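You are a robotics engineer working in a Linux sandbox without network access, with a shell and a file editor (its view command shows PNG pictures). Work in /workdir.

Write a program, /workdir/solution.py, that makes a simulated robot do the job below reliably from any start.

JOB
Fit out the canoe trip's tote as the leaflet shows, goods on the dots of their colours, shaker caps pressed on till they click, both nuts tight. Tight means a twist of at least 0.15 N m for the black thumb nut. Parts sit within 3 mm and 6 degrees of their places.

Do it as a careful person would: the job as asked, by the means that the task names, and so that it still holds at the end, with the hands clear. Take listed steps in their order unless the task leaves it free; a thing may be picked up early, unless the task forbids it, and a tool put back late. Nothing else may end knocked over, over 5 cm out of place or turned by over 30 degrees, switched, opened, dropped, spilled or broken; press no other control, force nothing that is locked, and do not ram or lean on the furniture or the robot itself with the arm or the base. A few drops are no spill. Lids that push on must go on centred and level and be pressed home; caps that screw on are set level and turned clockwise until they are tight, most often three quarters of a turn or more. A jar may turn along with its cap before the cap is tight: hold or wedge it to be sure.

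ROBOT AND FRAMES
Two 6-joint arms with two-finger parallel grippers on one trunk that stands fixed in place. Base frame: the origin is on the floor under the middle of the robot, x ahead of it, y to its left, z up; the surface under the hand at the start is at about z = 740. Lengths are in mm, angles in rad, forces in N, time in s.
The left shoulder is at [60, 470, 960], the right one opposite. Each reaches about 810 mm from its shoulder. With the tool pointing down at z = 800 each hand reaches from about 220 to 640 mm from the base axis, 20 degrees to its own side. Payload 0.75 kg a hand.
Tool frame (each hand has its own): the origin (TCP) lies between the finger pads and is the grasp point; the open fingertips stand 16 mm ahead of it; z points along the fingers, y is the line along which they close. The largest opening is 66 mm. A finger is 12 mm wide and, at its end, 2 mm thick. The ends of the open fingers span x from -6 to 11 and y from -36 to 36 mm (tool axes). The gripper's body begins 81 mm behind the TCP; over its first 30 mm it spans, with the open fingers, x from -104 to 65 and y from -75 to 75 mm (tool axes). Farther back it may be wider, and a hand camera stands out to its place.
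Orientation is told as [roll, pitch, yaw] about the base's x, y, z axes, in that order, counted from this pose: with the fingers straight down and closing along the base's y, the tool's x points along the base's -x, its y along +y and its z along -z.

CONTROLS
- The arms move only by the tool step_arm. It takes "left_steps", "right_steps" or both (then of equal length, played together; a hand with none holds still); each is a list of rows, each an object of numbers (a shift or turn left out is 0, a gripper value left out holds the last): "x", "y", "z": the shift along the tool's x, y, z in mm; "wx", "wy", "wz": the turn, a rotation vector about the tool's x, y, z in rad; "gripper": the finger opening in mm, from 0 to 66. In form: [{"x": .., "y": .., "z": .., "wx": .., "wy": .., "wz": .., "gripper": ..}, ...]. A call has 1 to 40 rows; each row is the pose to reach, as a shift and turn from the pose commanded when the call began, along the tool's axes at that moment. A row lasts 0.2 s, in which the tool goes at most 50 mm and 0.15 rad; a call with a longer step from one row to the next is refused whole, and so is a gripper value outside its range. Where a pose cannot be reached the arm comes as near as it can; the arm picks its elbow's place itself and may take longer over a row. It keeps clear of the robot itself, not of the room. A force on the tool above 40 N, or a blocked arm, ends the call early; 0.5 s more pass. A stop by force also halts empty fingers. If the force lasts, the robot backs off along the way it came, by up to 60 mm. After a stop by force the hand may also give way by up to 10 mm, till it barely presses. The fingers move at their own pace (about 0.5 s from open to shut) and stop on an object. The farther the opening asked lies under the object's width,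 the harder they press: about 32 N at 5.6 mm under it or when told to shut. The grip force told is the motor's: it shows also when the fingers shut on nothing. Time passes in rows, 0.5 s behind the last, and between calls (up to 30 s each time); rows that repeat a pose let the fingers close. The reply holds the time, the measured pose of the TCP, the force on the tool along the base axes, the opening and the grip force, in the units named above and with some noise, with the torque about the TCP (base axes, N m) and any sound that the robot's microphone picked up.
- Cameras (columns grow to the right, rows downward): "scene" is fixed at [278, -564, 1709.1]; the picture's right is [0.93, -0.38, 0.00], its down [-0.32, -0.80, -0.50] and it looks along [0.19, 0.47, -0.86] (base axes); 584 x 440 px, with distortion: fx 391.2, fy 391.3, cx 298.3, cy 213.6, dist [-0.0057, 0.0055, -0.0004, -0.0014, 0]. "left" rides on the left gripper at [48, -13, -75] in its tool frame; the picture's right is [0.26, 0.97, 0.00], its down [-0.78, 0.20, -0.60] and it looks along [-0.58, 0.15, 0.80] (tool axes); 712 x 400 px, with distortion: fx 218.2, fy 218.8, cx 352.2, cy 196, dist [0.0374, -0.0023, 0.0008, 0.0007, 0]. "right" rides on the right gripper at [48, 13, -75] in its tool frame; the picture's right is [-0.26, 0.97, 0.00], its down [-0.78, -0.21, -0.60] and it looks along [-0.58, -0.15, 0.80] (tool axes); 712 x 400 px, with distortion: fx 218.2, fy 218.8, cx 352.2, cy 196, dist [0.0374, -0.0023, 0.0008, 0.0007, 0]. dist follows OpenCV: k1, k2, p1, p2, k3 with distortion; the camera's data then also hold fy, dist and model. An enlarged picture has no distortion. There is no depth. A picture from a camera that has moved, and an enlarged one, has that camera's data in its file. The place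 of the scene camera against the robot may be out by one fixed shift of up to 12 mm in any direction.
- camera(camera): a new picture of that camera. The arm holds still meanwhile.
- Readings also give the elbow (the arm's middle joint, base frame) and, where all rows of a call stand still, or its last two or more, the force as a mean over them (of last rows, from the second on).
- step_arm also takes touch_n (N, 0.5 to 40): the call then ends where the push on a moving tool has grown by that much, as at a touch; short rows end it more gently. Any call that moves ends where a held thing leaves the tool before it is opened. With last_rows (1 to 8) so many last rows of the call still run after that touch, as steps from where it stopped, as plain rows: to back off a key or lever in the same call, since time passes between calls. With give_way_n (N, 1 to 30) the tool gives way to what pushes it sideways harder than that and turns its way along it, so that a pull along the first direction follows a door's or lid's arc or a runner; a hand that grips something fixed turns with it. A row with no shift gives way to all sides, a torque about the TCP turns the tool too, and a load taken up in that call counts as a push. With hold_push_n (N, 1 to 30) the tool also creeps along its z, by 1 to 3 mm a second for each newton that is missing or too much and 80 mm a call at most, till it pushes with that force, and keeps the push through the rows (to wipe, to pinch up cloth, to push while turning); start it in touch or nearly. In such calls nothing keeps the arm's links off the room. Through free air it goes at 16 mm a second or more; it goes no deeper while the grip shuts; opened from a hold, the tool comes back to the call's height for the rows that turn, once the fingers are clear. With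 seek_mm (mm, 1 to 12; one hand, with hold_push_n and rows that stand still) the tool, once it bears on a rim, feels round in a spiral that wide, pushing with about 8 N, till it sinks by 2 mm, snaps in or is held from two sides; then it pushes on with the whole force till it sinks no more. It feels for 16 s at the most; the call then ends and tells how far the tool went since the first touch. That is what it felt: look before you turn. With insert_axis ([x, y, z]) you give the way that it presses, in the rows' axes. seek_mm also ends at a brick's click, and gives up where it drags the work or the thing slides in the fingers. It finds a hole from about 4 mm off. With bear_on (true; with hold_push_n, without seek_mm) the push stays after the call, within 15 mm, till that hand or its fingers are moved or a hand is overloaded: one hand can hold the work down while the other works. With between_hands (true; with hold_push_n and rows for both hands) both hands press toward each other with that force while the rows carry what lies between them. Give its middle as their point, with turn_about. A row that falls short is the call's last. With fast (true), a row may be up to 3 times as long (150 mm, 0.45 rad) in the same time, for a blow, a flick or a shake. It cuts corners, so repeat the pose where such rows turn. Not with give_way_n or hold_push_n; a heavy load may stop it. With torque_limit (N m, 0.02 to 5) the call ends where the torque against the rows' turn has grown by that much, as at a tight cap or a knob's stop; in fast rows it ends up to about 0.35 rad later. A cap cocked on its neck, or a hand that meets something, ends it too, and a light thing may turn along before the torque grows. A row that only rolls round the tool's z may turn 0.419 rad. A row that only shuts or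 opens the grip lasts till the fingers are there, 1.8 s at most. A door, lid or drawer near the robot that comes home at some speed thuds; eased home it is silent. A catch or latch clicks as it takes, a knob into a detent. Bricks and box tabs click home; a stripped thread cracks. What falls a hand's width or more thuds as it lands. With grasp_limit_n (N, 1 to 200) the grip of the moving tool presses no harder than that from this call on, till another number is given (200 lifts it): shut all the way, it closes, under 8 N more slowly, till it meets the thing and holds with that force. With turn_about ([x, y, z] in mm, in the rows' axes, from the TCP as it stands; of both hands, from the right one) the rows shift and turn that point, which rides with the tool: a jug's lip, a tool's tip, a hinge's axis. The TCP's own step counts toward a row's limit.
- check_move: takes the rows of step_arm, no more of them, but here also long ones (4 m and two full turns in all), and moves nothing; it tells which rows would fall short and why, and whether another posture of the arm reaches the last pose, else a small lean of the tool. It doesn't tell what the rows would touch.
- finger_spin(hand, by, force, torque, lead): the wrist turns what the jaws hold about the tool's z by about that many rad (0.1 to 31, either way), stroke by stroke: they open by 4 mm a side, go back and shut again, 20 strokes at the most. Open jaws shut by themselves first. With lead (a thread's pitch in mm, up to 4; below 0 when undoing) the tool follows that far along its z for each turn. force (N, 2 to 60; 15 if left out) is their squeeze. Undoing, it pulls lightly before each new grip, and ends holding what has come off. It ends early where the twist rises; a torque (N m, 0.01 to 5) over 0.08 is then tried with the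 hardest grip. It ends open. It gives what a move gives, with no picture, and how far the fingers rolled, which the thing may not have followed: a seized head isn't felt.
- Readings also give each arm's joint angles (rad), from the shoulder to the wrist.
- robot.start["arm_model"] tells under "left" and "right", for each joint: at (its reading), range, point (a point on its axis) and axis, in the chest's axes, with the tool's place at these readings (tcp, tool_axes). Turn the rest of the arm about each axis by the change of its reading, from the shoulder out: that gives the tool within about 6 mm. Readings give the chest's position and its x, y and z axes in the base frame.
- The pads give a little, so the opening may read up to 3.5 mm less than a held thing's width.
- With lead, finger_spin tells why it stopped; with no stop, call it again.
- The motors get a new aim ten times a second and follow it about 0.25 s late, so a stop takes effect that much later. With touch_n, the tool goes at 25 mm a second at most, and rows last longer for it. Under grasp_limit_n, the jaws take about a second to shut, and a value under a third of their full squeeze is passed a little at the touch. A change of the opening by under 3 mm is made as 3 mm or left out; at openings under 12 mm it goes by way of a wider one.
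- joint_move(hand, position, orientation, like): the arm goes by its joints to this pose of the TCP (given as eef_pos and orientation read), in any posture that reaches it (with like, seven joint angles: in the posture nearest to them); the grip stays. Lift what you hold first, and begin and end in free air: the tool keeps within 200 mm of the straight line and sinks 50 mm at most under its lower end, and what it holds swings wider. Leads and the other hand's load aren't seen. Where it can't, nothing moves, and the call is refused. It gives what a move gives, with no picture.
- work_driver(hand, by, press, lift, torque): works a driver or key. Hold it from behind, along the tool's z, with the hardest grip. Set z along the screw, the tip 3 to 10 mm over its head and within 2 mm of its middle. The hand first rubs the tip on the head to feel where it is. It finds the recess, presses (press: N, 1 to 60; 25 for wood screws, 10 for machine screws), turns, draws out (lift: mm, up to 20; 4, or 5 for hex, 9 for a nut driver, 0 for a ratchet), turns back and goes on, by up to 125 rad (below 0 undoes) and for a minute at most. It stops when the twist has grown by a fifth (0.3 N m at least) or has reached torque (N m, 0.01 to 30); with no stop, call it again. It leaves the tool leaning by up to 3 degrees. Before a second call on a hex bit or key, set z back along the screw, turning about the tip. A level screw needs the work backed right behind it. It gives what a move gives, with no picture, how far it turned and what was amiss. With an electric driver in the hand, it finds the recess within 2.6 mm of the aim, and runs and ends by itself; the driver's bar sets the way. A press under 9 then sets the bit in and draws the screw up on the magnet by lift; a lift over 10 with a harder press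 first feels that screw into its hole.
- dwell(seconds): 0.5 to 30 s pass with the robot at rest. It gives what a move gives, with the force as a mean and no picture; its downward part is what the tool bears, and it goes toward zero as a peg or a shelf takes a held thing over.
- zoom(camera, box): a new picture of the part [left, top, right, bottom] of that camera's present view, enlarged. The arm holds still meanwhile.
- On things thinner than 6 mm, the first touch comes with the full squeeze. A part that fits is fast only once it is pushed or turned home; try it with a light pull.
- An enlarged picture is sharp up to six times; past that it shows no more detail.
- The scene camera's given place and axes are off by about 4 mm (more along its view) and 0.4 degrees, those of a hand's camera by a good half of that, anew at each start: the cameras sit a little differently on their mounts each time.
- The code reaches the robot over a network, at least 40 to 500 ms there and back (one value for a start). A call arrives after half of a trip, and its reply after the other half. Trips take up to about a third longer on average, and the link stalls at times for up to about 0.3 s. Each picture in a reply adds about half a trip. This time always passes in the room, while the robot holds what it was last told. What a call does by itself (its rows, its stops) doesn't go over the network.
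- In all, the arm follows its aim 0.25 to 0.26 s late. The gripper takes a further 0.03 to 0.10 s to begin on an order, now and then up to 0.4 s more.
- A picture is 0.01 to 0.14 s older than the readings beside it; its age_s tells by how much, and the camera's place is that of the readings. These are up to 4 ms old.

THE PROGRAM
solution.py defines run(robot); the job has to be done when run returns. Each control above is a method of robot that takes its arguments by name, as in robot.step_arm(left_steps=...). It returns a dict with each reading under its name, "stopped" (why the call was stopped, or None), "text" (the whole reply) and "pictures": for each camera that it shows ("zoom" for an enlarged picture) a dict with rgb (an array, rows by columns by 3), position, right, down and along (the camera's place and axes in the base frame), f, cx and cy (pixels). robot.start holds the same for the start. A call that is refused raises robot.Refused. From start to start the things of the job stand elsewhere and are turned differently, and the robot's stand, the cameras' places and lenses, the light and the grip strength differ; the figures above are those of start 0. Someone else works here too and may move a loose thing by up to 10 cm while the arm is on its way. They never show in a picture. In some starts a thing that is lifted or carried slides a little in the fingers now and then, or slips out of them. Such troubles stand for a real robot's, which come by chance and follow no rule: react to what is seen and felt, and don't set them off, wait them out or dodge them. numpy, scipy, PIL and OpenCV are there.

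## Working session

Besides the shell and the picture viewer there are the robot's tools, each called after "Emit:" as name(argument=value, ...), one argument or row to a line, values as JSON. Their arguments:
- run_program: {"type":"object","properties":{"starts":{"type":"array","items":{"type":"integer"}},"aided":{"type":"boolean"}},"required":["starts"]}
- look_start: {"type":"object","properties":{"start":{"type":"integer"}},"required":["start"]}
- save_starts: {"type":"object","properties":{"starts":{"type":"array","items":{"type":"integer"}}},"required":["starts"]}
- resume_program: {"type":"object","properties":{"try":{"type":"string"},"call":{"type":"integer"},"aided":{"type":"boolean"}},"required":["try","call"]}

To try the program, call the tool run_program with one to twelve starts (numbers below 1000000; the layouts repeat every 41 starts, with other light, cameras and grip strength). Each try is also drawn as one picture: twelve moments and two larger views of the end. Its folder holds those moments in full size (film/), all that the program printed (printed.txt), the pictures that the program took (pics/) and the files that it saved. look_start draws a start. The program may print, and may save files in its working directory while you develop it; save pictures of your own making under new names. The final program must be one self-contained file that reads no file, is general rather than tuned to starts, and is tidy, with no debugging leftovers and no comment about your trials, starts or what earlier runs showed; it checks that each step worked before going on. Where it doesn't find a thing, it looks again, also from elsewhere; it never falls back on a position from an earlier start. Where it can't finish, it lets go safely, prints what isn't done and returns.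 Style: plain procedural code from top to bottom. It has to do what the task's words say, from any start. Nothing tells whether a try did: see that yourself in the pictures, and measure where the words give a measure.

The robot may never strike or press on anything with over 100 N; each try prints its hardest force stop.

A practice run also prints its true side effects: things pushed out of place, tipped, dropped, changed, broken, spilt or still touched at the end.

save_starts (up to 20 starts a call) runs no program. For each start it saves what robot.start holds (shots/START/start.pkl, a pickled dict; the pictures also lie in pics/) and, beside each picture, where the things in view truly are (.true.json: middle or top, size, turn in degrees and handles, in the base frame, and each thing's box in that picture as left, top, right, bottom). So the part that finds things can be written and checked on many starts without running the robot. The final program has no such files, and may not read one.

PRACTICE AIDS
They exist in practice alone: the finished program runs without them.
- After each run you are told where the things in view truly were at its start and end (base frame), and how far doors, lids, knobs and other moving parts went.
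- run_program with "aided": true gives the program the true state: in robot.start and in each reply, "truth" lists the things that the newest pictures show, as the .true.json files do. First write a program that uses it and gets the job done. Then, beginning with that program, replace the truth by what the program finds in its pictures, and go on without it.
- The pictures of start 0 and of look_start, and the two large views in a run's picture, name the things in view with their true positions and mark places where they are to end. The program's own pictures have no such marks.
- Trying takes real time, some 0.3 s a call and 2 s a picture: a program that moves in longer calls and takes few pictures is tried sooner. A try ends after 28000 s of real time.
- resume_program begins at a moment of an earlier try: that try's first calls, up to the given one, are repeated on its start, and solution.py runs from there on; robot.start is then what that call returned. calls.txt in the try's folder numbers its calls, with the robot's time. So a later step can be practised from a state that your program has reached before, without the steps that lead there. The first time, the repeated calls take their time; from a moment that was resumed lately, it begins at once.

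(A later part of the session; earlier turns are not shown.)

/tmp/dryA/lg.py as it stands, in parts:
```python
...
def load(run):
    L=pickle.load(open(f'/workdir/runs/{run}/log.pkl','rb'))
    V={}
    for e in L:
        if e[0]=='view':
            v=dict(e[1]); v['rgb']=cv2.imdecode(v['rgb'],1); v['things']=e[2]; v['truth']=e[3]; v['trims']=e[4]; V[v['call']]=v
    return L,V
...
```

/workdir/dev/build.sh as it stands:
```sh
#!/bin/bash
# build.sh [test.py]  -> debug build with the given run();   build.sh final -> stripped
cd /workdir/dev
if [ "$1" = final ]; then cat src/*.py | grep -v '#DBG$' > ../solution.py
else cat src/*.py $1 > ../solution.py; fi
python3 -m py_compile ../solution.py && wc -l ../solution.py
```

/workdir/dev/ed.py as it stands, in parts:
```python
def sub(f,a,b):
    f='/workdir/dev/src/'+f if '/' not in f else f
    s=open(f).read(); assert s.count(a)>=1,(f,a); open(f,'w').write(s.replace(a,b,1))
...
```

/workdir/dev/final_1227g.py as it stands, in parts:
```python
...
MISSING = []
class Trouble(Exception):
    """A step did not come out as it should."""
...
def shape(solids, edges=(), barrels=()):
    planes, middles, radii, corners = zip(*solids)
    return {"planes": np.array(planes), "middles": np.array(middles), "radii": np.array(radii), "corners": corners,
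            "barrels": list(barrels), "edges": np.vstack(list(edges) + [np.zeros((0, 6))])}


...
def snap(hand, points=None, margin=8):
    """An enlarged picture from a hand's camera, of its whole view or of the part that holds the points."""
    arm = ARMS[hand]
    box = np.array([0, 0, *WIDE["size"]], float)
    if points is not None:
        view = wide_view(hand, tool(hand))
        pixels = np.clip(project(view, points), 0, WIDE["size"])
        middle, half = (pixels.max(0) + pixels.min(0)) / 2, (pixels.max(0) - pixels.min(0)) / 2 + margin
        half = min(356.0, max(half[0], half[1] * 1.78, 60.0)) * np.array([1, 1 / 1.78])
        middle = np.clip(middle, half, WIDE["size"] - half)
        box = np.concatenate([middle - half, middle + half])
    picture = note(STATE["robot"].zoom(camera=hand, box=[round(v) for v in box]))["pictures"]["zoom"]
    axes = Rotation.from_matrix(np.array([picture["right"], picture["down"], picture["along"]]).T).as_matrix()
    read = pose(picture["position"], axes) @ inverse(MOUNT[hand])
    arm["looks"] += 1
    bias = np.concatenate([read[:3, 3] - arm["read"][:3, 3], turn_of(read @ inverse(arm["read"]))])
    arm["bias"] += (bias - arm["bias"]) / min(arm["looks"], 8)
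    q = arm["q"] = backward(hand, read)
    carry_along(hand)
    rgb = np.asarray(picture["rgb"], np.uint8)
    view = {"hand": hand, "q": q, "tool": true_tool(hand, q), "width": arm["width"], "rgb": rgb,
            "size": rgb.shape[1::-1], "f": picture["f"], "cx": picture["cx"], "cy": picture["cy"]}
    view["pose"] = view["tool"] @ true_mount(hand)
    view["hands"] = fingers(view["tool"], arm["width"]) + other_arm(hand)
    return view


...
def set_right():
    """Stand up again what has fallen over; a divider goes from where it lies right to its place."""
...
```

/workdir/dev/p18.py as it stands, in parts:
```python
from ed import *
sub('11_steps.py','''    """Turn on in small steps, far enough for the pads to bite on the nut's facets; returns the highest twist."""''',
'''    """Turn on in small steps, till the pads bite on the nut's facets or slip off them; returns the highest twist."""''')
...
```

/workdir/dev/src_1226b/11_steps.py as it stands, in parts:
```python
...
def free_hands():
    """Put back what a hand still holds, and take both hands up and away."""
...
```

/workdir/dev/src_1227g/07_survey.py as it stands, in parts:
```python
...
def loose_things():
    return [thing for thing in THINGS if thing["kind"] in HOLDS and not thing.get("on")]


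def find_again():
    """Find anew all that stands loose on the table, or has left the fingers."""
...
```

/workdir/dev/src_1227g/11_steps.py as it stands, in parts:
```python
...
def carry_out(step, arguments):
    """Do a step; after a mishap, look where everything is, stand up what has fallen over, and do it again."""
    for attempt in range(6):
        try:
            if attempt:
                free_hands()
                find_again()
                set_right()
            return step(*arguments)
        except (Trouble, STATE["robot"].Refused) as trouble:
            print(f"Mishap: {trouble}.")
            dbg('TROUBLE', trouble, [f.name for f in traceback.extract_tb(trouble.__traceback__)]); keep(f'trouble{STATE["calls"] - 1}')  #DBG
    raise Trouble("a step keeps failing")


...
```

Emit:
run_program(
  starts=[30,31,32,33,34,35,36,37,38,39,40],
)

```text
start 30: the program ran to its end; ended at 2644 s after 1048 calls; force stops 0; side effects: none; picture: runs/063_start30/film.png
truly, at the start (base frame, mm): plywood tote middle [494.0, 46.0, 828.0], turned 99.0 degrees; long divider middle [420.0, 270.0, 778.0], turned 0.0 degrees; short divider middle [420.0, 310.0, 778.0], turned 0.0 degrees; short divider middle [420.0, 350.0, 778.0], turned 0.0 degrees; short divider middle [420.0, 390.0, 778.0], turned 0.0 degrees; salt shaker middle [351.0, 107.0, 782.0], turned 160.0 degrees; pepper shaker middle [429.0, -426.0, 782.0], turned -120.0 degrees; cinnamon shaker middle [426.0, -272.0, 782.0], turned -105.0 degrees; chili shaker middle [291.0, -312.0, 782.0], turned 127.0 degrees; oil flask middle [453.0, -193.0, 797.0], turned -37.0 degrees; syrup flask middle [536.0, -349.0, 797.0], turned 149.0 degrees; soap flask middle [650.0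, -238.0, 797.0], turned 16.0 degrees; match tin middle [557.0, -435.0, 787.0], turned 37.0 degrees; carrying bar middle [269.0, 66.0, 748.0], turned -93.0 degrees; shaker cap middle [330.0, -99.0, 747.0], turned -88.0 degrees; shaker cap middle [342.0, -212.0, 747.0], turned -52.0 degrees
truly, at the end (base frame, mm): plywood tote middle [396.0, 26.0, 828.0], turned 77.0 degrees; long divider middle [396.0, 26.0, 779.0], turned -103.0 degrees; short divider middle [381.0, -38.0, 779.0], turned -13.0 degrees; short divider middle [396.0, 26.0, 779.0], turned -13.0 degrees; short divider middle [411.0, 91.0, 779.0], turned -13.0 degrees; salt shaker middle [405.0, -78.0, 791.0], turned 107.0 degrees; pepper shaker middle [420.0, -13.0, 791.0], turned -44.0 degrees; cinnamon shaker middle [435.0, 51.0, 791.0], turned -60.0 degrees; chili shaker middle [450.0, 115.0, 791.0], turned 173.0 degrees; oil flask middle [342.0, -61.0, 806.0], turned -11.0 degrees; syrup flask middle [357.0, 2.0, 806.0], turned -166.0 degrees; soap flask middle [372.0, 66.0, 806.0], turned 53.0 degrees; match tin middle [387.0, 130.0, 796.0], turned 93.0 degrees; carrying bar middle [396.0, 26.0, 898.0], turned -103.0 degrees; shaker cap middle [420.0, -13.0, 831.0], turned -102.0 degrees; shaker cap middle [435.0, 51.0, 831.0], turned -58.0 degrees

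start 31: the program ran to its end; ended at 2241 s after 1079 calls; force stops 0; side effects: none; picture: runs/063_start31/film.png
truly, at the start (base frame, mm): plywood tote middle [460.0, 47.0, 828.0], turned -89.0 degrees; long divider middle [470.0, 270.0, 778.0], turned 0.0 degrees; short divider middle [470.0, 310.0, 778.0], turned 0.0 degrees; short divider middle [470.0, 350.0, 778.0], turned 0.0 degrees; short divider middle [470.0, 390.0, 778.0], turned 0.0 degrees; salt shaker middle [338.0, -170.0, 782.0], turned 78.0 degrees; pepper shaker middle [441.0, -192.0, 782.0], turned -59.0 degrees; cinnamon shaker middle [545.0, -353.0, 782.0], turned -148.0 degrees; chili shaker middle [306.0, -392.0, 782.0], turned -176.0 degrees; oil flask middle [603.0, -63.0, 797.0], turned 119.0 degrees; syrup flask middle [611.0, 48.0, 797.0], turned -40.0 degrees; soap flask middle [663.0, -143.0, 797.0], turned -2.0 degrees; match tin middle [720.0, -254.0, 787.0], turned 161.0 degrees; carrying bar middle [311.0, 44.0, 748.0], turned -87.0 degrees; shaker cap middle [428.0, -433.0, 747.0], turned -132.0 degrees; shaker cap middle [439.0, -275.0, 747.0], turned 179.0 degrees
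truly, at the end (base frame, mm): plywood tote middle [352.0, 91.0, 828.0], turned -91.0 degrees; long divider middle [352.0, 91.0, 779.0], turned -91.0 degrees; short divider middle [351.0, 25.0, 779.0], turned -1.0 degrees; short divider middle [352.0, 91.0, 779.0], turned -1.0 degrees; short divider middle [353.0, 157.0, 779.0], turned -1.0 degrees; salt shaker middle [320.0, 191.0, 791.0], turned 179.0 degrees; pepper shaker middle [319.0, 126.0, 791.0], turned -49.0 degrees; cinnamon shaker middle [319.0, 58.0, 791.0], turned -107.0 degrees; chili shaker middle [318.0, -7.0, 791.0], turned 173.0 degrees; oil flask middle [386.0, 190.0, 806.0], turned -101.0 degrees; syrup flask middle [385.0, 123.0, 806.0], turned -120.0 degrees; soap flask middle [385.0, 58.0, 806.0], turned 28.0 degrees; match tin middle [385.0, -7.0, 796.0], turned -170.0 degrees; carrying bar middle [352.0, 90.0, 898.0], turned -91.0 degrees; shaker cap middle [318.0, -7.0, 831.0], turned -62.0 degrees; shaker cap middle [319.0, 126.0, 831.0], turned -131.0 degrees
Mishap: the salt shaker isn't where it was.

start 32: the program ran to its end; ended at 1844 s after 940 calls; force stops 0; side effects: none; picture: runs/063_start32/film.png
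truly, at the start (base frame, mm): plywood tote middle [413.0, 70.0, 828.0], turned 84.0 degrees; long divider middle [420.0, 270.0, 778.0], turned 0.0 degrees; short divider middle [420.0, 310.0, 778.0], turned 0.0 degrees; short divider middle [420.0, 350.0, 778.0], turned 0.0 degrees; short divider middle [420.0, 390.0, 778.0], turned 0.0 degrees; salt shaker middle [436.0, -241.0, 782.0], turned -78.0 degrees; pepper shaker middle [587.0, -78.0, 782.0], turned 148.0 degrees; cinnamon shaker middle [414.0, -336.0, 782.0], turned -90.0 degrees; chili shaker middle [305.0, -279.0, 782.0], turned -168.0 degrees; oil flask middle [677.0, -239.0, 797.0], turned 173.0 degrees; syrup flask middle [558.0, 39.0, 797.0], turned 76.0 degrees; soap flask middle [521.0, -470.0, 797.0], turned 167.0 degrees; match tin middle [362.0, -460.0, 787.0], turned 53.0 degrees; carrying bar middle [285.0, 50.0, 748.0], turned -90.0 degrees; shaker cap middle [448.0, -453.0, 747.0], turned -85.0 degrees; shaker cap middle [473.0, -145.0, 747.0], turned 95.0 degrees
truly, at the end (base frame, mm): plywood tote middle [363.0, 48.0, 828.0], turned 78.0 degrees; long divider middle [363.0, 48.0, 779.0], turned 78.0 degrees; short divider middle [349.0, -16.0, 779.0], turned -12.0 degrees; short divider middle [363.0, 48.0, 779.0], turned -12.0 degrees; short divider middle [377.0, 113.0, 779.0], turned -12.0 degrees; salt shaker middle [374.0, -56.0, 791.0], turned -70.0 degrees; pepper shaker middle [390.0, 9.0, 791.0], turned -154.0 degrees; cinnamon shaker middle [402.0, 74.0, 791.0], turned -31.0 degrees; chili shaker middle [417.0, 139.0, 791.0], turned -50.0 degrees; oil flask middle [311.0, -41.0, 806.0], turned 81.0 degrees; syrup flask middle [323.0, 22.0, 806.0], turned 54.0 degrees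; soap flask middle [338.0, 87.0, 806.0], turned -135.0 degrees; match tin middle [351.0, 150.0, 796.0], turned -159.0 degrees; carrying bar middle [363.0, 47.0, 898.0], turned -102.0 degrees; shaker cap middle [417.0, 139.0, 831.0], turned -37.0 degrees; shaker cap middle [402.0, 74.0, 831.0], turned 123.0 degrees

start 33: the program ran to its end; ended at 1993 s after 1013 calls; force stops 0; side effects: none; picture: runs/063_start33/film.png
truly, at the start (base frame, mm): plywood tote middle [414.0, 8.0, 828.0], turned -92.0 degrees; long divider middle [420.0, 220.0, 778.0], turned 0.0 degrees; short divider middle [420.0, 260.0, 778.0], turned 0.0 degrees; short divider middle [420.0, 300.0, 778.0], turned 0.0 degrees; short divider middle [420.0, 340.0, 778.0], turned 0.0 degrees; salt shaker middle [401.0, -447.0, 782.0], turned -69.0 degrees; pepper shaker middle [634.0, -348.0, 782.0], turned -80.0 degrees; cinnamon shaker middle [664.0, -451.0, 782.0], turned 143.0 degrees; chili shaker middle [576.0, 82.0, 782.0], turned 2.0 degrees; oil flask middle [333.0, -315.0, 797.0], turned 13.0 degrees; syrup flask middle [551.0, -215.0, 797.0], turned -157.0 degrees; soap flask middle [493.0, -465.0, 797.0], turned 156.0 degrees; match tin middle [337.0, -236.0, 787.0], turned 153.0 degrees; carrying bar middle [279.0, 20.0, 748.0], turned -90.0 degrees; shaker cap middle [245.0, -180.0, 747.0], turned 91.0 degrees; shaker cap middle [450.0, -198.0, 747.0], turned 72.0 degrees
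truly, at the end (base frame, mm): plywood tote middle [425.0, 25.0, 828.0], turned -103.0 degrees; long divider middle [425.0, 24.0, 779.0], turned -103.0 degrees; short divider middle [409.0, -40.0, 779.0], turned -13.0 degrees; short divider middle [425.0, 24.0, 779.0], turned -13.0 degrees; short divider middle [440.0, 88.0, 779.0], turned -13.0 degrees; salt shaker middle [401.0, -447.0, 782.0], turned -69.0 degrees; pepper shaker middle [634.0, -348.0, 782.0], turned -80.0 degrees; cinnamon shaker middle [664.0, -451.0, 782.0], turned 143.0 degrees; chili shaker middle [576.0, 82.0, 782.0], turned 2.0 degrees; oil flask middle [481.0, 113.0, 806.0], turned -57.0 degrees; syrup flask middle [465.0, 49.0, 806.0], turned -136.0 degrees; soap flask middle [449.0, -15.0, 806.0], turned -157.0 degrees; match tin middle [222.0, -177.0, 777.0], turned -155.0 degrees; carrying bar middle [279.0, 22.0, 748.0], turned -90.0 degrees; shaker cap middle [213.0, -189.0, 747.0], turned 124.0 degrees; shaker cap middle [450.0, -198.0, 747.0], turned 72.0 degrees
Mishap: the right hand was stopped on its way up.
Mishap: the right hand was stopped on its way.
Mishap: not to be found: cap.
Mishap: not to be found: cap.
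Mishap: not to be found: cap.
Mishap: not to be found: cap.
Mishap: not to be found: cap.
Stopped: a step keeps failing. Not done: the match tin, the pepper shaker, the cinnamon shaker, the salt shaker, the chili shaker, the pepper shaker's cap, the cinnamon shaker's cap, the salt shaker's cap, the chili shaker's cap, the check of the goods, the bar, starting the right nut, starting the left nut, tightening the right nut, tightening the left nut.

start 34: the program ran to its end; ended at 2383 s after 1146 calls; force stops 0; side effects: none; picture: runs/063_start34/film.png
truly, at the start (base frame, mm): plywood tote middle [463.0, 47.0, 828.0], turned -58.0 degrees; long divider middle [420.0, 270.0, 778.0], turned 0.0 degrees; short divider middle [420.0, 310.0, 778.0], turned 0.0 degrees; short divider middle [420.0, 350.0, 778.0], turned 0.0 degrees; short divider middle [420.0, 390.0, 778.0], turned 0.0 degrees; salt shaker middle [350.0, -399.0, 782.0], turned -138.0 degrees; pepper shaker middle [437.0, -186.0, 782.0], turned -83.0 degrees; cinnamon shaker middle [482.0, -299.0, 782.0], turned -72.0 degrees; chili shaker middle [370.0, -175.0, 782.0], turned -90.0 degrees; oil flask middle [265.0, -304.0, 797.0], turned 147.0 degrees; syrup flask middle [552.0, -193.0, 797.0], turned -37.0 degrees; soap flask middle [669.0, -266.0, 797.0], turned 62.0 degrees; match tin middle [549.0, -440.0, 787.0], turned -29.0 degrees; carrying bar middle [282.0, 58.0, 748.0], turned -87.0 degrees; shaker cap middle [268.0, -206.0, 747.0], turned -90.0 degrees; shaker cap middle [377.0, -282.0, 747.0], turned -55.0 degrees
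truly, at the end (base frame, mm): plywood tote middle [421.0, 36.0, 828.0], turned -101.0 degrees; long divider middle [421.0, 36.0, 779.0], turned -101.0 degrees; short divider middle [408.0, -29.0, 779.0], turned -11.0 degrees; short divider middle [421.0, 35.0, 779.0], turned -11.0 degrees; short divider middle [434.0, 100.0, 779.0], turned -11.0 degrees; salt shaker middle [407.0, 138.0, 791.0], turned -38.0 degrees; pepper shaker middle [396.0, 76.0, 791.0], turned -85.0 degrees; cinnamon shaker middle [380.0, 9.0, 791.0], turned -43.0 degrees; chili shaker middle [370.0, -55.0, 791.0], turned -172.0 degrees; oil flask middle [473.0, 127.0, 806.0], turned -145.0 degrees; syrup flask middle [461.0, 63.0, 806.0], turned -19.0 degrees; soap flask middle [447.0, -3.0, 806.0], turned 90.0 degrees; match tin middle [434.0, -68.0, 796.0], turned 29.0 degrees; carrying bar middle [422.0, 36.0, 898.0], turned -101.0 degrees; shaker cap middle [396.0, 76.0, 831.0], turned -91.0 degrees; shaker cap middle [380.0, 9.0, 831.0], turned -39.0 degrees
Mishap: the left hand was stopped on its way.
Mishap: the salt shaker doesn't show in the tote.
Mishap: the cap isn't where it was.
Mishap: the left hand was stopped on its way up.

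start 35: the program ran to its end; ended at 2248 s after 1065 calls; force stops 0; side effects: none; picture: runs/063_start35/film.png
truly, at the start (base frame, mm): plywood tote middle [477.0, -11.0, 828.0], turned -179.0 degrees; long divider middle [420.0, 270.0, 778.0], turned 0.0 degrees; short divider middle [420.0, 310.0, 778.0], turned 0.0 degrees; short divider middle [420.0, 350.0, 778.0], turned 0.0 degrees; short divider middle [420.0, 390.0, 778.0], turned 0.0 degrees; salt shaker middle [316.0, -399.0, 782.0], turned -91.0 degrees; pepper shaker middle [443.0, -155.0, 782.0], turned 146.0 degrees; cinnamon shaker middle [422.0, -291.0, 782.0], turned -98.0 degrees; chili shaker middle [654.0, -324.0, 782.0], turned -30.0 degrees; oil flask middle [494.0, -330.0, 797.0], turned -101.0 degrees; syrup flask middle [538.0, -149.0, 797.0], turned -110.0 degrees; soap flask middle [620.0, -425.0, 797.0], turned -24.0 degrees; match tin middle [505.0, -250.0, 787.0], turned -95.0 degrees; carrying bar middle [264.0, 88.0, 748.0], turned -86.0 degrees; shaker cap middle [482.0, 182.0, 747.0], turned 130.0 degrees; shaker cap middle [312.0, -160.0, 747.0], turned 126.0 degrees
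truly, at the end (base frame, mm): plywood tote middle [362.0, -31.0, 828.0], turned -114.0 degrees; long divider middle [362.0, -31.0, 779.0], turned -114.0 degrees; short divider middle [335.0, -92.0, 779.0], turned -24.0 degrees; short divider middle [362.0, -31.0, 779.0], turned -24.0 degrees; short divider middle [389.0, 29.0, 779.0], turned -24.0 degrees; salt shaker middle [370.0, 73.0, 791.0], turned -75.0 degrees; pepper shaker middle [344.0, 13.0, 791.0], turned 152.0 degrees; cinnamon shaker middle [318.0, -47.0, 791.0], turned -80.0 degrees; chili shaker middle [291.0, -108.0, 791.0], turned -93.0 degrees; oil flask middle [432.0, 47.0, 806.0], turned -65.0 degrees; syrup flask middle [405.0, -14.0, 806.0], turned -97.0 degrees; soap flask middle [379.0, -75.0, 806.0], turned 22.0 degrees; match tin middle [352.0, -135.0, 796.0], turned -59.0 degrees; carrying bar middle [362.0, -31.0, 898.0], turned -114.0 degrees; shaker cap middle [344.0, 13.0, 832.0], turned 104.0 degrees; shaker cap middle [370.0, 73.0, 831.0], turned 131.0 degrees
Mishap: the cap isn't where it was.

start 36: the program ran to its end; ended at 2079 s after 966 calls; force stops 0; side effects: none; picture: runs/063_start36/film.png
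truly, at the start (base frame, mm): plywood tote middle [415.0, 41.0, 828.0], turned -89.0 degrees; long divider middle [420.0, 270.0, 778.0], turned 0.0 degrees; short divider middle [420.0, 310.0, 778.0], turned 0.0 degrees; short divider middle [420.0, 350.0, 778.0], turned 0.0 degrees; short divider middle [420.0, 390.0, 778.0], turned 0.0 degrees; salt shaker middle [282.0, -183.0, 782.0], turned 137.0 degrees; pepper shaker middle [427.0, -165.0, 782.0], turned -60.0 degrees; cinnamon shaker middle [574.0, 42.0, 782.0], turned 19.0 degrees; chili shaker middle [512.0, -229.0, 782.0], turned -2.0 degrees; oil flask middle [413.0, -292.0, 797.0], turned -9.0 degrees; syrup flask middle [592.0, -445.0, 797.0], turned 131.0 degrees; soap flask middle [517.0, -330.0, 797.0], turned -156.0 degrees; match tin middle [644.0, -197.0, 787.0], turned -93.0 degrees; carrying bar middle [271.0, 73.0, 748.0], turned -87.0 degrees; shaker cap middle [596.0, -37.0, 747.0], turned -124.0 degrees; shaker cap middle [729.0, -273.0, 747.0], turned 113.0 degrees
truly, at the end (base frame, mm): plywood tote middle [416.0, 40.0, 828.0], turned -89.0 degrees; long divider middle [416.0, 40.0, 779.0], turned -89.0 degrees; short divider middle [416.0, -26.0, 779.0], turned 1.0 degrees; short divider middle [416.0, 40.0, 779.0], turned 1.0 degrees; short divider middle [415.0, 106.0, 779.0], turned 1.0 degrees; salt shaker middle [383.0, 137.0, 791.0], turned -171.0 degrees; pepper shaker middle [382.0, 73.0, 791.0], turned -58.0 degrees; cinnamon shaker middle [383.0, 8.0, 791.0], turned 10.0 degrees; chili shaker middle [383.0, -59.0, 791.0], turned -19.0 degrees; oil flask middle [447.0, 139.0, 806.0], turned -18.0 degrees; syrup flask middle [449.0, 74.0, 806.0], turned -178.0 degrees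; soap flask middle [449.0, 8.0, 806.0], turned -124.0 degrees; match tin middle [449.0, -58.0, 796.0], turned -132.0 degrees; carrying bar middle [416.0, 41.0, 898.0], turned -90.0 degrees; shaker cap middle [382.0, 73.0, 831.0], turned -112.0 degrees; shaker cap middle [383.0, -59.0, 831.0], turned 124.0 degrees

start 37: the program ran to its end; ended at 2021 s after 1077 calls; force stops 0; side effects: none; picture: runs/063_start37/film.png
truly, at the start (base frame, mm): plywood tote middle [521.0, 2.0, 828.0], turned -89.0 degrees; long divider middle [520.0, 220.0, 778.0], turned 0.0 degrees; short divider middle [520.0, 260.0, 778.0], turned 0.0 degrees; short divider middle [520.0, 300.0, 778.0], turned 0.0 degrees; short divider middle [520.0, 340.0, 778.0], turned 0.0 degrees; salt shaker middle [427.0, -302.0, 782.0], turned -21.0 degrees; pepper shaker middle [653.0, 56.0, 782.0], turned 86.0 degrees; cinnamon shaker middle [677.0, -428.0, 782.0], turned -84.0 degrees; chili shaker middle [367.0, -380.0, 782.0], turned -83.0 degrees; oil flask middle [560.0, -458.0, 797.0], turned -121.0 degrees; syrup flask middle [649.0, -211.0, 797.0], turned -17.0 degrees; soap flask middle [542.0, -210.0, 797.0], turned -138.0 degrees; match tin middle [697.0, -326.0, 787.0], turned 142.0 degrees; carrying bar middle [368.0, 12.0, 748.0], turned -87.0 degrees; shaker cap middle [600.0, -365.0, 747.0], turned -88.0 degrees; shaker cap middle [390.0, -203.0, 747.0], turned -117.0 degrees
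truly, at the end (base frame, mm): plywood tote middle [398.0, 22.0, 828.0], turned -93.0 degrees; long divider middle [398.0, 22.0, 779.0], turned -92.0 degrees; short divider middle [396.0, -44.0, 779.0], turned -2.0 degrees; short divider middle [398.0, 22.0, 779.0], turned -3.0 degrees; short divider middle [401.0, 88.0, 779.0], turned -3.0 degrees; salt shaker middle [371.0, 123.0, 791.0], turned 37.0 degrees; pepper shaker middle [367.0, 56.0, 791.0], turned 154.0 degrees; cinnamon shaker middle [364.0, -11.0, 791.0], turned -31.0 degrees; chili shaker middle [361.0, -75.0, 791.0], turned -95.0 degrees; oil flask middle [435.0, 118.0, 806.0], turned 27.0 degrees; syrup flask middle [433.0, 54.0, 806.0], turned 11.0 degrees; soap flask middle [430.0, -12.0, 806.0], turned -120.0 degrees; match tin middle [428.0, -78.0, 796.0], turned -170.0 degrees; carrying bar middle [399.0, 22.0, 898.0], turned -93.0 degrees; shaker cap middle [371.0, 123.0, 831.0], turned -41.0 degrees; shaker cap middle [367.0, 56.0, 831.0], turned -99.0 degrees
Mishap: the cinnamon shaker isn't where it was.

start 38: the program ran to its end; ended at 1664 s after 831 calls; force stops 0; side effects: none; picture: runs/063_start38/film.png
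truly, at the start (base frame, mm): plywood tote middle [449.0, 32.0, 828.0], turned -90.0 degrees; long divider middle [420.0, 220.0, 778.0], turned 0.0 degrees; short divider middle [420.0, 260.0, 778.0], turned 0.0 degrees; short divider middle [420.0, 300.0, 778.0], turned 0.0 degrees; short divider middle [420.0, 340.0, 778.0], turned 0.0 degrees; salt shaker middle [371.0, -342.0, 782.0], turned -83.0 degrees; pepper shaker middle [323.0, -147.0, 782.0], turned 146.0 degrees; cinnamon shaker middle [504.0, -178.0, 782.0], turned -78.0 degrees; chili shaker middle [582.0, -58.0, 782.0], turned -104.0 degrees; oil flask middle [522.0, -265.0, 797.0], turned 28.0 degrees; syrup flask middle [693.0, -346.0, 797.0], turned -77.0 degrees; soap flask middle [442.0, -342.0, 797.0], turned 79.0 degrees; match tin middle [523.0, -465.0, 787.0], turned -126.0 degrees; carrying bar middle [251.0, 180.0, 748.0], turned 88.0 degrees; shaker cap middle [419.0, -230.0, 747.0], turned -152.0 degrees; shaker cap middle [308.0, -251.0, 747.0], turned 61.0 degrees
truly, at the end (base frame, mm): plywood tote middle [403.0, 32.0, 828.0], turned -101.0 degrees; long divider middle [403.0, 31.0, 779.0], turned -101.0 degrees; short divider middle [391.0, -33.0, 779.0], turned -11.0 degrees; short divider middle [403.0, 32.0, 779.0], turned -11.0 degrees; short divider middle [416.0, 96.0, 779.0], turned -11.0 degrees; salt shaker middle [390.0, 135.0, 791.0], turned -15.0 degrees; pepper shaker middle [377.0, 70.0, 791.0], turned 145.0 degrees; cinnamon shaker middle [364.0, 5.0, 791.0], turned -59.0 degrees; chili shaker middle [352.0, -59.0, 791.0], turned -175.0 degrees; oil flask middle [455.0, 121.0, 806.0], turned 67.0 degrees; syrup flask middle [443.0, 58.0, 806.0], turned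 -38.0 degrees; soap flask middle [430.0, -7.0, 806.0], turned 107.0 degrees; match tin middle [417.0, -71.0, 796.0], turned -58.0 degrees; carrying bar middle [403.0, 31.0, 898.0], turned 79.0 degrees; shaker cap middle [364.0, 5.0, 831.0], turned -134.0 degrees; shaker cap middle [377.0, 70.0, 831.0], turned 59.0 degrees

start 39: the program ran to its end; ended at 2267 s after 1056 calls; force stops 0; side effects: none; picture: runs/063_start39/film.png
truly, at the start (base frame, mm): plywood tote middle [470.0, -3.0, 828.0], turned 179.0 degrees; long divider middle [420.0, 220.0, 778.0], turned 0.0 degrees; short divider middle [420.0, 260.0, 778.0], turned 0.0 degrees; short divider middle [420.0, 300.0, 778.0], turned 0.0 degrees; short divider middle [420.0, 340.0, 778.0], turned 0.0 degrees; salt shaker middle [291.0, -277.0, 782.0], turned -126.0 degrees; pepper shaker middle [596.0, -186.0, 782.0], turned -13.0 degrees; cinnamon shaker middle [678.0, -251.0, 782.0], turned 158.0 degrees; chili shaker middle [448.0, -520.0, 782.0], turned 6.0 degrees; oil flask middle [461.0, -382.0, 797.0], turned -89.0 degrees; syrup flask middle [553.0, -317.0, 797.0], turned -88.0 degrees; soap flask middle [350.0, -161.0, 797.0], turned 113.0 degrees; match tin middle [539.0, -424.0, 787.0], turned 129.0 degrees; carrying bar middle [279.0, 17.0, 748.0], turned -92.0 degrees; shaker cap middle [483.0, -164.0, 747.0], turned 113.0 degrees; shaker cap middle [448.0, -301.0, 747.0], turned 154.0 degrees
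truly, at the end (base frame, mm): plywood tote middle [343.0, 36.0, 828.0], turned 105.0 degrees; long divider middle [343.0, 36.0, 779.0], turned -76.0 degrees; short divider middle [360.0, -28.0, 779.0], turned 15.0 degrees; short divider middle [343.0, 36.0, 779.0], turned 15.0 degrees; short divider middle [327.0, 100.0, 779.0], turned 15.0 degrees; salt shaker middle [400.0, -51.0, 791.0], turned -113.0 degrees; pepper shaker middle [384.0, 13.0, 791.0], turned 50.0 degrees; chili shaker middle [351.0, 139.0, 791.0], turned -42.0 degrees; oil flask middle [336.0, -68.0, 806.0], turned -26.0 degrees; syrup flask middle [320.0, -4.0, 806.0], turned -46.0 degrees; soap flask middle [303.0, 60.0, 806.0], turned 137.0 degrees; match tin middle [286.0, 124.0, 796.0], turned -146.0 degrees; carrying bar middle [343.0, 36.0, 898.0], turned -76.0 degrees; shaker cap middle [384.0, 13.0, 831.0], turned 136.0 degrees; shaker cap middle [366.0, 76.0, 831.0], turned -172.0 degrees; shaker cap middle [351.0, 139.0, 831.0], turned -120.0 degrees
Mishap: the left hand was stopped on its way.

start 40: the program ran to its end; ended at 1990 s after 921 calls; force stops 0; side effects: none; picture: runs/063_start40/film.png
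truly, at the start (base frame, mm): plywood tote middle [403.0, 76.0, 828.0], turned -85.0 degrees; long divider middle [420.0, 270.0, 778.0], turned 0.0 degrees; short divider middle [420.0, 310.0, 778.0], turned 0.0 degrees; short divider middle [420.0, 350.0, 778.0], turned 0.0 degrees; short divider middle [420.0, 390.0, 778.0], turned 0.0 degrees; salt shaker middle [552.0, -42.0, 782.0], turned -43.0 degrees; pepper shaker middle [283.0, -370.0, 782.0], turned -17.0 degrees; cinnamon shaker middle [513.0, -425.0, 782.0], turned 149.0 degrees; chili shaker middle [349.0, -143.0, 782.0], turned 172.0 degrees; oil flask middle [499.0, -295.0, 797.0], turned 154.0 degrees; syrup flask middle [571.0, -158.0, 797.0], turned 157.0 degrees; soap flask middle [676.0, -183.0, 797.0], turned -10.0 degrees; match tin middle [312.0, -238.0, 787.0], turned -119.0 degrees; carrying bar middle [268.0, 54.0, 748.0], turned -85.0 degrees; shaker cap middle [410.0, -334.0, 747.0], turned -42.0 degrees; shaker cap middle [397.0, -223.0, 747.0], turned 60.0 degrees
truly, at the end (base frame, mm): plywood tote middle [321.0, 69.0, 828.0], turned -90.0 degrees; long divider middle [321.0, 69.0, 779.0], turned -90.0 degrees; short divider middle [321.0, 3.0, 779.0], turned 0.0 degrees; short divider middle [321.0, 69.0, 779.0], turned 0.0 degrees; short divider middle [321.0, 135.0, 779.0], turned 0.0 degrees; salt shaker middle [289.0, 169.0, 791.0], turned -3.0 degrees; pepper shaker middle [288.0, 103.0, 791.0], turned 15.0 degrees; cinnamon shaker middle [288.0, 37.0, 791.0], turned -162.0 degrees; chili shaker middle [289.0, -29.0, 791.0], turned -138.0 degrees; oil flask middle [355.0, 166.0, 806.0], turned -97.0 degrees; syrup flask middle [355.0, 102.0, 806.0], turned -174.0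 degrees; soap flask middle [354.0, 37.0, 806.0], turned 19.0 degrees; match tin middle [354.0, -30.0, 796.0], turned -91.0 degrees; carrying bar middle [320.0, 68.0, 898.0], turned -90.0 degrees; shaker cap middle [289.0, 169.0, 831.0], turned 78.0 degrees; shaker cap middle [288.0, 103.0, 831.0], turned 89.0 degrees
```

View /workdir/runs/063_start33/film.png

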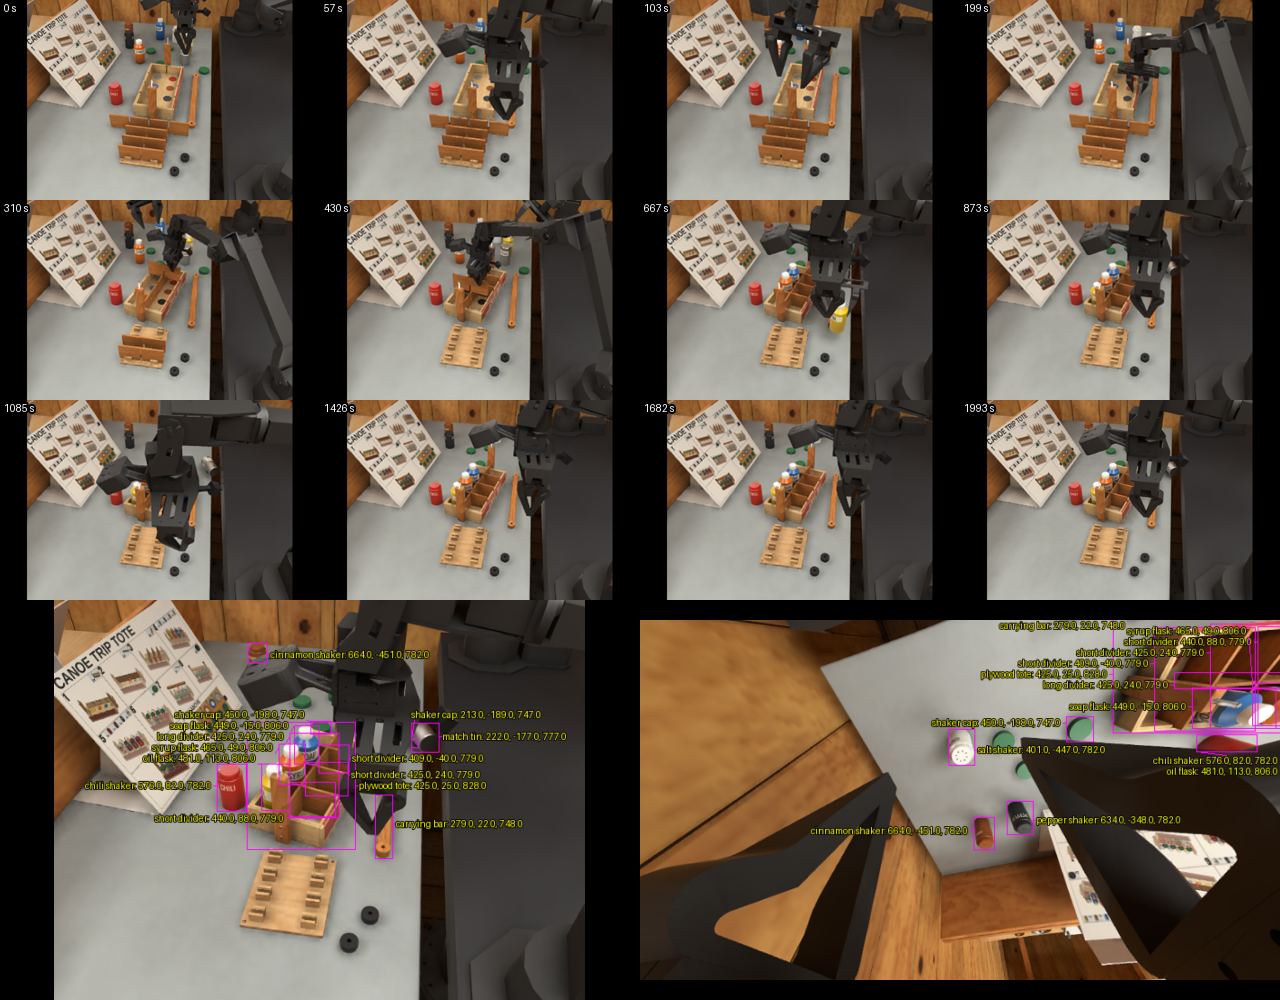

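```bash
cd /workdir/runs/063_start33
awk '{print $1,$2,$4,$5,$6}' calls.txt | awk '$3=="zoom"{z++; if(z==1)s=$1; next} {if(z>0)printf "%s ", s; z=0}' | fold -w 200 | head; ls pics | wc -l; ls pics | tail -5; cat /workdir/dev/mk63.sh; cat /workdir/dev/ulib.py
```

```text
4 6 8 10 12 14 16 18 20 22 26 28 30 32 34 37 39 41 43 45 49 51 53 55 57 59 61 63 65 67 70 72 74 76 78 80 82 84 86 88 91 105 107 115 118 125 128 131 134 141 149 161 164 167 170 177 185 198 201 204 207 
214 222 231 234 237 240 246 258 260 262 264 266 268 270 272 274 276 279 281 283 285 287 289 291 293 295 297 301 303 309 318 320 326 340 342 349 357 364 372 375 385 387 389 391 393 395 397 399 401 403 
406 408 410 412 414 416 418 420 422 424 427 429 431 433 435 437 439 441 443 445 448 450 452 454 456 458 460 462 464 466 469 471 473 475 477 479 481 483 485 487 490 492 494 496 498 500 502 504 506 508 
511 513 515 517 519 521 523 525 527 529 532 534 536 538 540 542 544 546 548 550 553 555 557 559 561 563 565 567 569 571 574 576 578 580 582 584 586 588 590 592 595 597 599 601 603 605 607 609 611 613 
616 618 620 622 624 626 628 630 632 634 637 639 641 643 645 647 649 651 653 655 658 660 662 664 666 668 670 672 674 676 679 681 683 685 687 689 691 693 695 697 700 702 704 706 708 710 712 714 716 718 
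721 723 725 727 729 731 733 735 737 739 742 744 746 748 750 752 754 756 758 760 763 765 767 769 771 773 775 777 779 781 784 786 788 790 792 794 796 798 800 802 805 807 809 811 813 815 817 819 821 823 
826 828 830 832 834 836 838 840 842 844 847 849 851 853 855 857 859 861 863 865 868 870 872 874 876 878 880 882 884 886 889 891 893 895 897 899 901 903 905 907 910 912 914 916 918 920 922 924 926 928 
931 933 935 937 939 941 943 945 947 949 952 954 956 958 960 962 964 966 968 970 973 975 977 979 981 983 985 987 989 991 994 996 998 1000 1002 1004 1006 1008 1010 1012 850
994_zoom.png
996_zoom.json
996_zoom.png
998_zoom.json
998_zoom.png
#!/bin/bash
# mk63.sh run troubleN first last
cat > /workdir/dev/u63.py <<F

def go():
    first = [True]
    def step():
        if first: first.clear(); raise Trouble('test')
    carry_out(step, ())
    go_on($3, $4)
def run(robot): test(robot, '/workdir/runs/$1/trouble$2.pkl', go)
F
/workdir/dev/build.sh "ulib.py u63.py"


def restore(robot, path):
    wake(robot)
    arms, things = pickle.load(open(path, 'rb'))[:2]
    for h in HANDS:
        for k in ('trim', 'stand', 'bias', 'looks', 'held'): ARMS[h][k] = arms[h][k]
    THINGS[:] = things
    STATE['calls'] = -1
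    note(robot.start)
    for h in HANDS:
        restart(h)
        if np.abs(arms[h]['q'] - ARMS[h]['q']).max() < 0.01: ARMS[h].update(aim=arms[h]['aim'], slack=arms[h]['slack'])
        else: dbg('state differs', h)


def keep(name):
    pickle.dump((ARMS, THINGS, STATE['calls']), open(name + '.pkl', 'wb')); dbg('KEEP', name)


def test(robot, path, fn):
    restore(robot, path)
    try: fn()
    except Exception: dbg(traceback.format_exc()[-900:])
    finally: pickle.dump(LOG, open('log.pkl', 'wb'))


def go_on(first, last=99):
    for k, (name, step, arguments) in enumerate(steps()):
        if first <= k <= last:
            keep(f'k{k}'); carry_out(step, arguments)
    keep('end')
    free_hands()


whole_run = run
def run(robot):
    try: whole_run(robot)
    except Exception: dbg(traceback.format_exc()[-900:]); print('CRASH')
    finally: pickle.dump(LOG, open('log.pkl', 'wb'))
```

```bash
cd /workdir; md5sum solution.py dev/final_1227g.py; cat runs/063_start33/printed.txt | cut -c1-120 | head -12; sed -n '336,388p' runs/063_start33/calls.txt | awk '{printf "%s:%s:%s ", $1,$2,$4}' | fold -w 200; echo; cat runs/063_start33/pics/385_zoom.json | head -c 600; echo; cat > dev/q67.py <<'EOF'
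"""crops around a base-frame point from a run's saved pictures: q67.py run x y z R first last"""
import sys,json,glob,numpy as np,cv2
run=sys.argv[1]; p=np.array(list(map(float,sys.argv[2:5]))); R=float(sys.argv[5]); a,b=int(sys.argv[6]),int(sys.argv[7]); ims=[]
for f in sorted(glob.glob(f'/workdir/runs/{run}/pics/*_zoom.json'),key=lambda f:int(f.split('/')[-1].split('_')[0])):
    c=int(f.split('/')[-1].split('_')[0])
    if not a<=c<=b: continue
    j=json.load(open(f)); d=p-j['position']; z=d@j['along']
    if z<50: continue
    u,v=j['cx']+j['f']*(d@j['right'])/z,j['cy']+j['f']*(d@j['down'])/z
    im=cv2.imread(f[:-5]+'.png')
    if not(20<u<im.shape[1]-20 and 20<v<im.shape[0]-20): continue
    r=R*j['f']/z; M=np.array([[150/r,0,150-u*150/r],[0,150/r,150-v*150/r]])
    im=cv2.warpAffine((np.sqrt(im/255.)*255).astype(np.uint8),M,(300,300),flags=cv2.INTER_CUBIC); cv2.putText(im,str(c),(5,20),0,0.6,(0,255,255),2); ims.append(im)
ims=ims[:8]; print(len(ims)); ims+=[np.zeros((300,300,3),np.uint8)]*(-len(ims)%4)
cv2.imwrite('/workdir/pics/a.png',np.vstack([np.hstack(ims[i:i+4]) for i in range(0,len(ims),4)]))
EOF
python3 dev/q67.py 063_start33 218 -183 760 100 385 470
```

```text
555ce92bf97994e6a3ca6d5402d62f3d  solution.py
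555ce92bf97994e6a3ca6d5402d62f3d  dev/final_1227g.py
Mishap: the right hand was stopped on its way up.
Mishap: the right hand was stopped on its way.
Mishap: not to be found: cap.
Mishap: not to be found: cap.
Mishap: not to be found: cap.
Mishap: not to be found: cap.
Mishap: not to be found: cap.
Stopped: a step keeps failing. Not done: the match tin, the pepper shaker, the cinnamon shaker, the salt shaker, the chi
336:634.2:step_arm 337:635.5:step_arm 338:637.4:step_arm 339:638.9:step_arm 340:639.1:zoom 341:647.5:step_arm 342:647.7:zoom 343:649.6:step_arm 344:651.9:step_arm 345:654.2:step_arm 346:656.4:step_arm
 347:658.3:step_arm 348:667.1:step_arm 349:667.3:zoom 350:670.1:step_arm 351:672.4:step_arm 352:673.9:step_arm 353:675.4:step_arm 354:677.3:step_arm 355:683.1:step_arm 356:687.2:step_arm 357:687.4:zoo
m 358:689.3:step_arm 359:691.4:step_arm 360:693.7:step_arm 361:695.8:step_arm 362:697.7:step_arm 363:703.5:step_arm 364:703.7:zoom 365:704.9:step_arm 366:707.0:step_arm 367:709.3:step_arm 368:710.6:st
ep_arm 369:712.3:step_arm 370:714.2:step_arm 371:715.5:step_arm 372:715.7:zoom 373:721.5:step_arm 374:724.6:step_arm 375:724.8:zoom 376:726.5:step_arm 377:728.5:step_arm 378:730.7:step_arm 379:732.4:s
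tep_arm 380:735.3:step_arm 381:736.8:step_arm 382:738.5:step_arm 383:742.3:step_arm 384:743.6:step_arm 385:743.8:zoom 386:746.6:step_arm 387:746.8:zoom 388:749.4:step_arm 
{"position": [353.4, -318.1, 966.7], "right": [0.7038, 0.6958, -0.1435], "down": [0.6962, -0.7157, -0.0558], "along": [-0.1414, -0.0606, -0.9881], "f": 854.8, "cx": 343.5, "cy": 229.9, "age_s": 0.039}
3
```

View /workdir/pics/a.png

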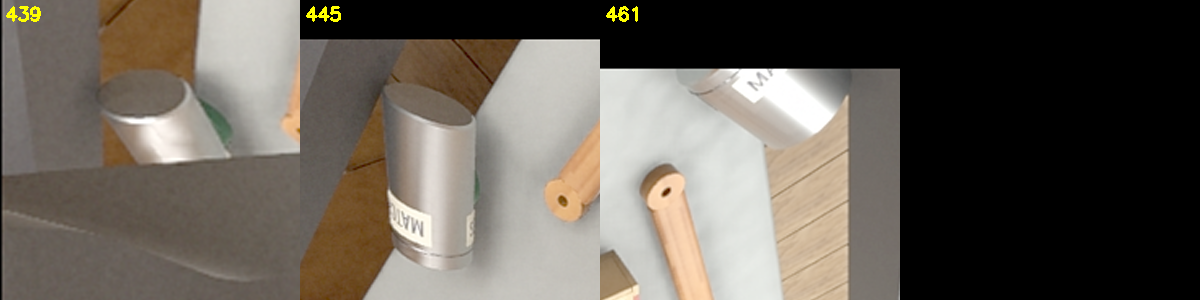

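```bash
cd /workdir/dev; grep -n "survey(\|MISSING" src/0[5-9]*.py src/1*.py | cut -c1-150; sed -n '/^def find_again/,$p' src/07_survey.py; sed -n '/^def find_tote_and_calibrate/,$p' src/06_calib.py | grep -v '#DBG$'
```

```text
src/07_survey.py:154:    MISSING[:] = all_but(MISSING, *found)
src/07_survey.py:160:    wanted, scores, poses = [thing for thing in MISSING if thing["kind"] == kind], [], []
src/07_survey.py:201:    wanted, tries = [thing for thing in MISSING if thing["name"] in GOODS], []
src/07_survey.py:335:def survey(views):
src/07_survey.py:345:                    if any(thing["kind"] == kind for thing in MISSING):
src/07_survey.py:347:            if any("in hand" in thing for thing in THINGS + MISSING):
src/07_survey.py:349:                for thing in [thing for thing in MISSING if thing["kind"] in HOLDS]:
src/07_survey.py:352:        if not MISSING:
src/07_survey.py:354:    raise Trouble("not to be found: " + ", ".join(thing["name"] for thing in MISSING))
src/07_survey.py:362:    MISSING.extend([new_thing("table"), new_thing("leaflet"), rack, new_thing("bar")])
src/07_survey.py:363:    MISSING.extend(new_thing(name, kind) for name, (kind, *_) in GOODS.items())
src/07_survey.py:364:    MISSING.extend(new_thing(name) for name in ["cap"] * 4 + ["nut"] * 2)
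src/07_survey.py:365:    survey(survey_views(0))
src/07_survey.py:380:    survey(views)
def find_again():
    """Find anew all that stands loose on the table, or has left the fingers."""
    views = survey_views(0)
    for thing in loose_things():
        lose(thing)
    for thing in named("tote") + named("rack"):
        if (thing["kind"] == "tote" or riders_of(thing)) and refine(thing, views) < 0.4:
            lose(thing)
    survey(views)


def find_tote_and_calibrate():
    sights, tote = [], None
    for hand in HANDS:
        park(hand)
    for hand in HANDS:
        for x, y, yaw in ((470, 30, 0.0), (560, 30, 0.0), (400, 30, 0.0),
                          (480, 30, 3.0), (480, 150, 0.0), (480, -100, 0.0)):
            if tote is not None:
                x, y = (np.array((x, y)) - (470, 30)) / 2 + tote["pose"][:2, 3]
            eye = np.array([min(x - 110, 400), y * 0.6 + 130 * SIDE[hand], 1130])
            q = joints_for(hand, lookout(hand, (x, y, TABLE), eye, -yaw * SIDE[hand]))
            if q is None:
                continue
            sweep(hand, [q], 40.0)
            view = snap(hand, [(x + a, y + b, TABLE) for a in (-150, 150) for b in (-230, 230)])
            sight = sight_of_tote(view, (x, y), 220, np.radians(np.arange(0, 360, 4)), 1.0)
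            if sight:
                break
        else:
            raise Trouble("the tote isn't to be found")
        sights.append(sight)
        tote = {"kind": "tote", "name": "tote", "pose": calibrate(sights)}
        for number, q in enumerate(calibration_stands(hand, tote, 9)):
            sweep(hand, [q], 40.0)
            corners = [(a, b, c) for a in (-140, 140) for b in (-74, 74) for c in (0, WALL)]
            view = snap(hand, apply(tote["pose"], corners))
            sight = sight_of_tote(view, tote["pose"][:3, 3], 50,
                                  yaw_of(tote["pose"]) + np.radians([-8, -4, 0, 4, 8]), 0.5)
            if sight:
                sights.append(sight)
                if number < 2:
                    tote["pose"] = calibrate(sights)
        tote["pose"] = calibrate(sights)
        park(hand)
    THINGS.append(tote)
    return tote
```

```bash
cd /workdir/dev; cat > p19.py <<'EOF'
from ed import *
sub('07_survey.py','''            return
    raise Trouble("not to be found: " + ", ".join(thing["name"] for thing in MISSING))
''','''            return
''')
sub('11_steps.py','''    """Do a step; after a mishap, look where everything is, stand up what has fallen over, and do it again."""
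    for attempt in range(6):
        try:
            if attempt:
                free_hands()
                find_again()
                set_right()
''','''    """Do a step; after a mishap, look where everything is, stand up what has fallen over, and do it again.

    What doesn't show may lie under a fallen thing, so it is looked for again once that has been taken up.
    """
    for attempt in range(7):
        try:
            if attempt or MISSING:
                free_hands()
                find_again()
                set_right()
            if MISSING and not any(thing.get("askew") for thing in loose_things()):
                raise Trouble("not to be found: " + ", ".join(thing["name"] for thing in MISSING))
''')
EOF
python3 p19.py && sed -n '/^def survey(/,/^def find_all/p' src/07_survey.py && ./build.sh ulib.py; cat u62.py
```

```text
def survey(views):
    """Find the missing things on the table or in the tote, with more pictures from elsewhere while some don't show."""
    for attempt in range(3):
        views, maps = views + (survey_views(attempt) if attempt else []), {}
        for least in (0.52, 0.36):
            for kind in YAWS:
                floors = [0.0]
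                if kind in ROUND and named("tote") and riders_of(named("tote")[0]):
                    floors += {round(P[2, 3] - TABLE) for P in perches()} if kind in ("cap", "nut") else [FLOOR]
                for floor in floors:
                    if any(thing["kind"] == kind for thing in MISSING):
                        search(kind, views, maps, least, floor)
            if any("in hand" in thing for thing in THINGS + MISSING):
                search_fallen(views, maps, least + 0.08)
                for thing in [thing for thing in MISSING if thing["kind"] in HOLDS]:
                    if thing.get("askew", False) == (least > 0.5):
                        search_askew(thing, views)
        if not MISSING:
            return


def find_all():
2863 ../solution.py


plain_follow = follow
def follow(hand, legs):
    held, rng = ARMS[hand]['held'], STATE.setdefault('rng', np.random.default_rng(int(abs(STATE['robot'].start['left_eef_pos'][0]) * 10 + abs(STATE['robot'].start['right_eef_pos'][1]) * 1000)))
    if held is None or held['kind'] not in HOLDS or held.get('dropped') or rng.random() > CHANCE.get(held['kind'], 0.1):
        return plain_follow(hand, legs)
    rows = [q for path in legs for q in paced(hand, path, 25.0) + [path[-1]]]
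    play_rows(hand, rows[:1 + rng.integers(len(rows))])
    set_fingers(hand, min(OPEN, ARMS[hand]['width'] + 8))
    held['dropped'] = True
    dbg('DROP', held['name'], six(held['pose']))
    ARMS[hand]['held'] = None
    lift(hand, 25)
    set_fingers(hand, 0)
    held['askew'] = True
    raise Trouble('harness drop')
CHANCE = {'long divider': 0.4, 'short divider': 0.2, 'bar': 0.3, 'nut': 0.15, 'cap': 0.12, 'flask': 0.07, 'shaker': 0.07, 'tin': 0.07}
```

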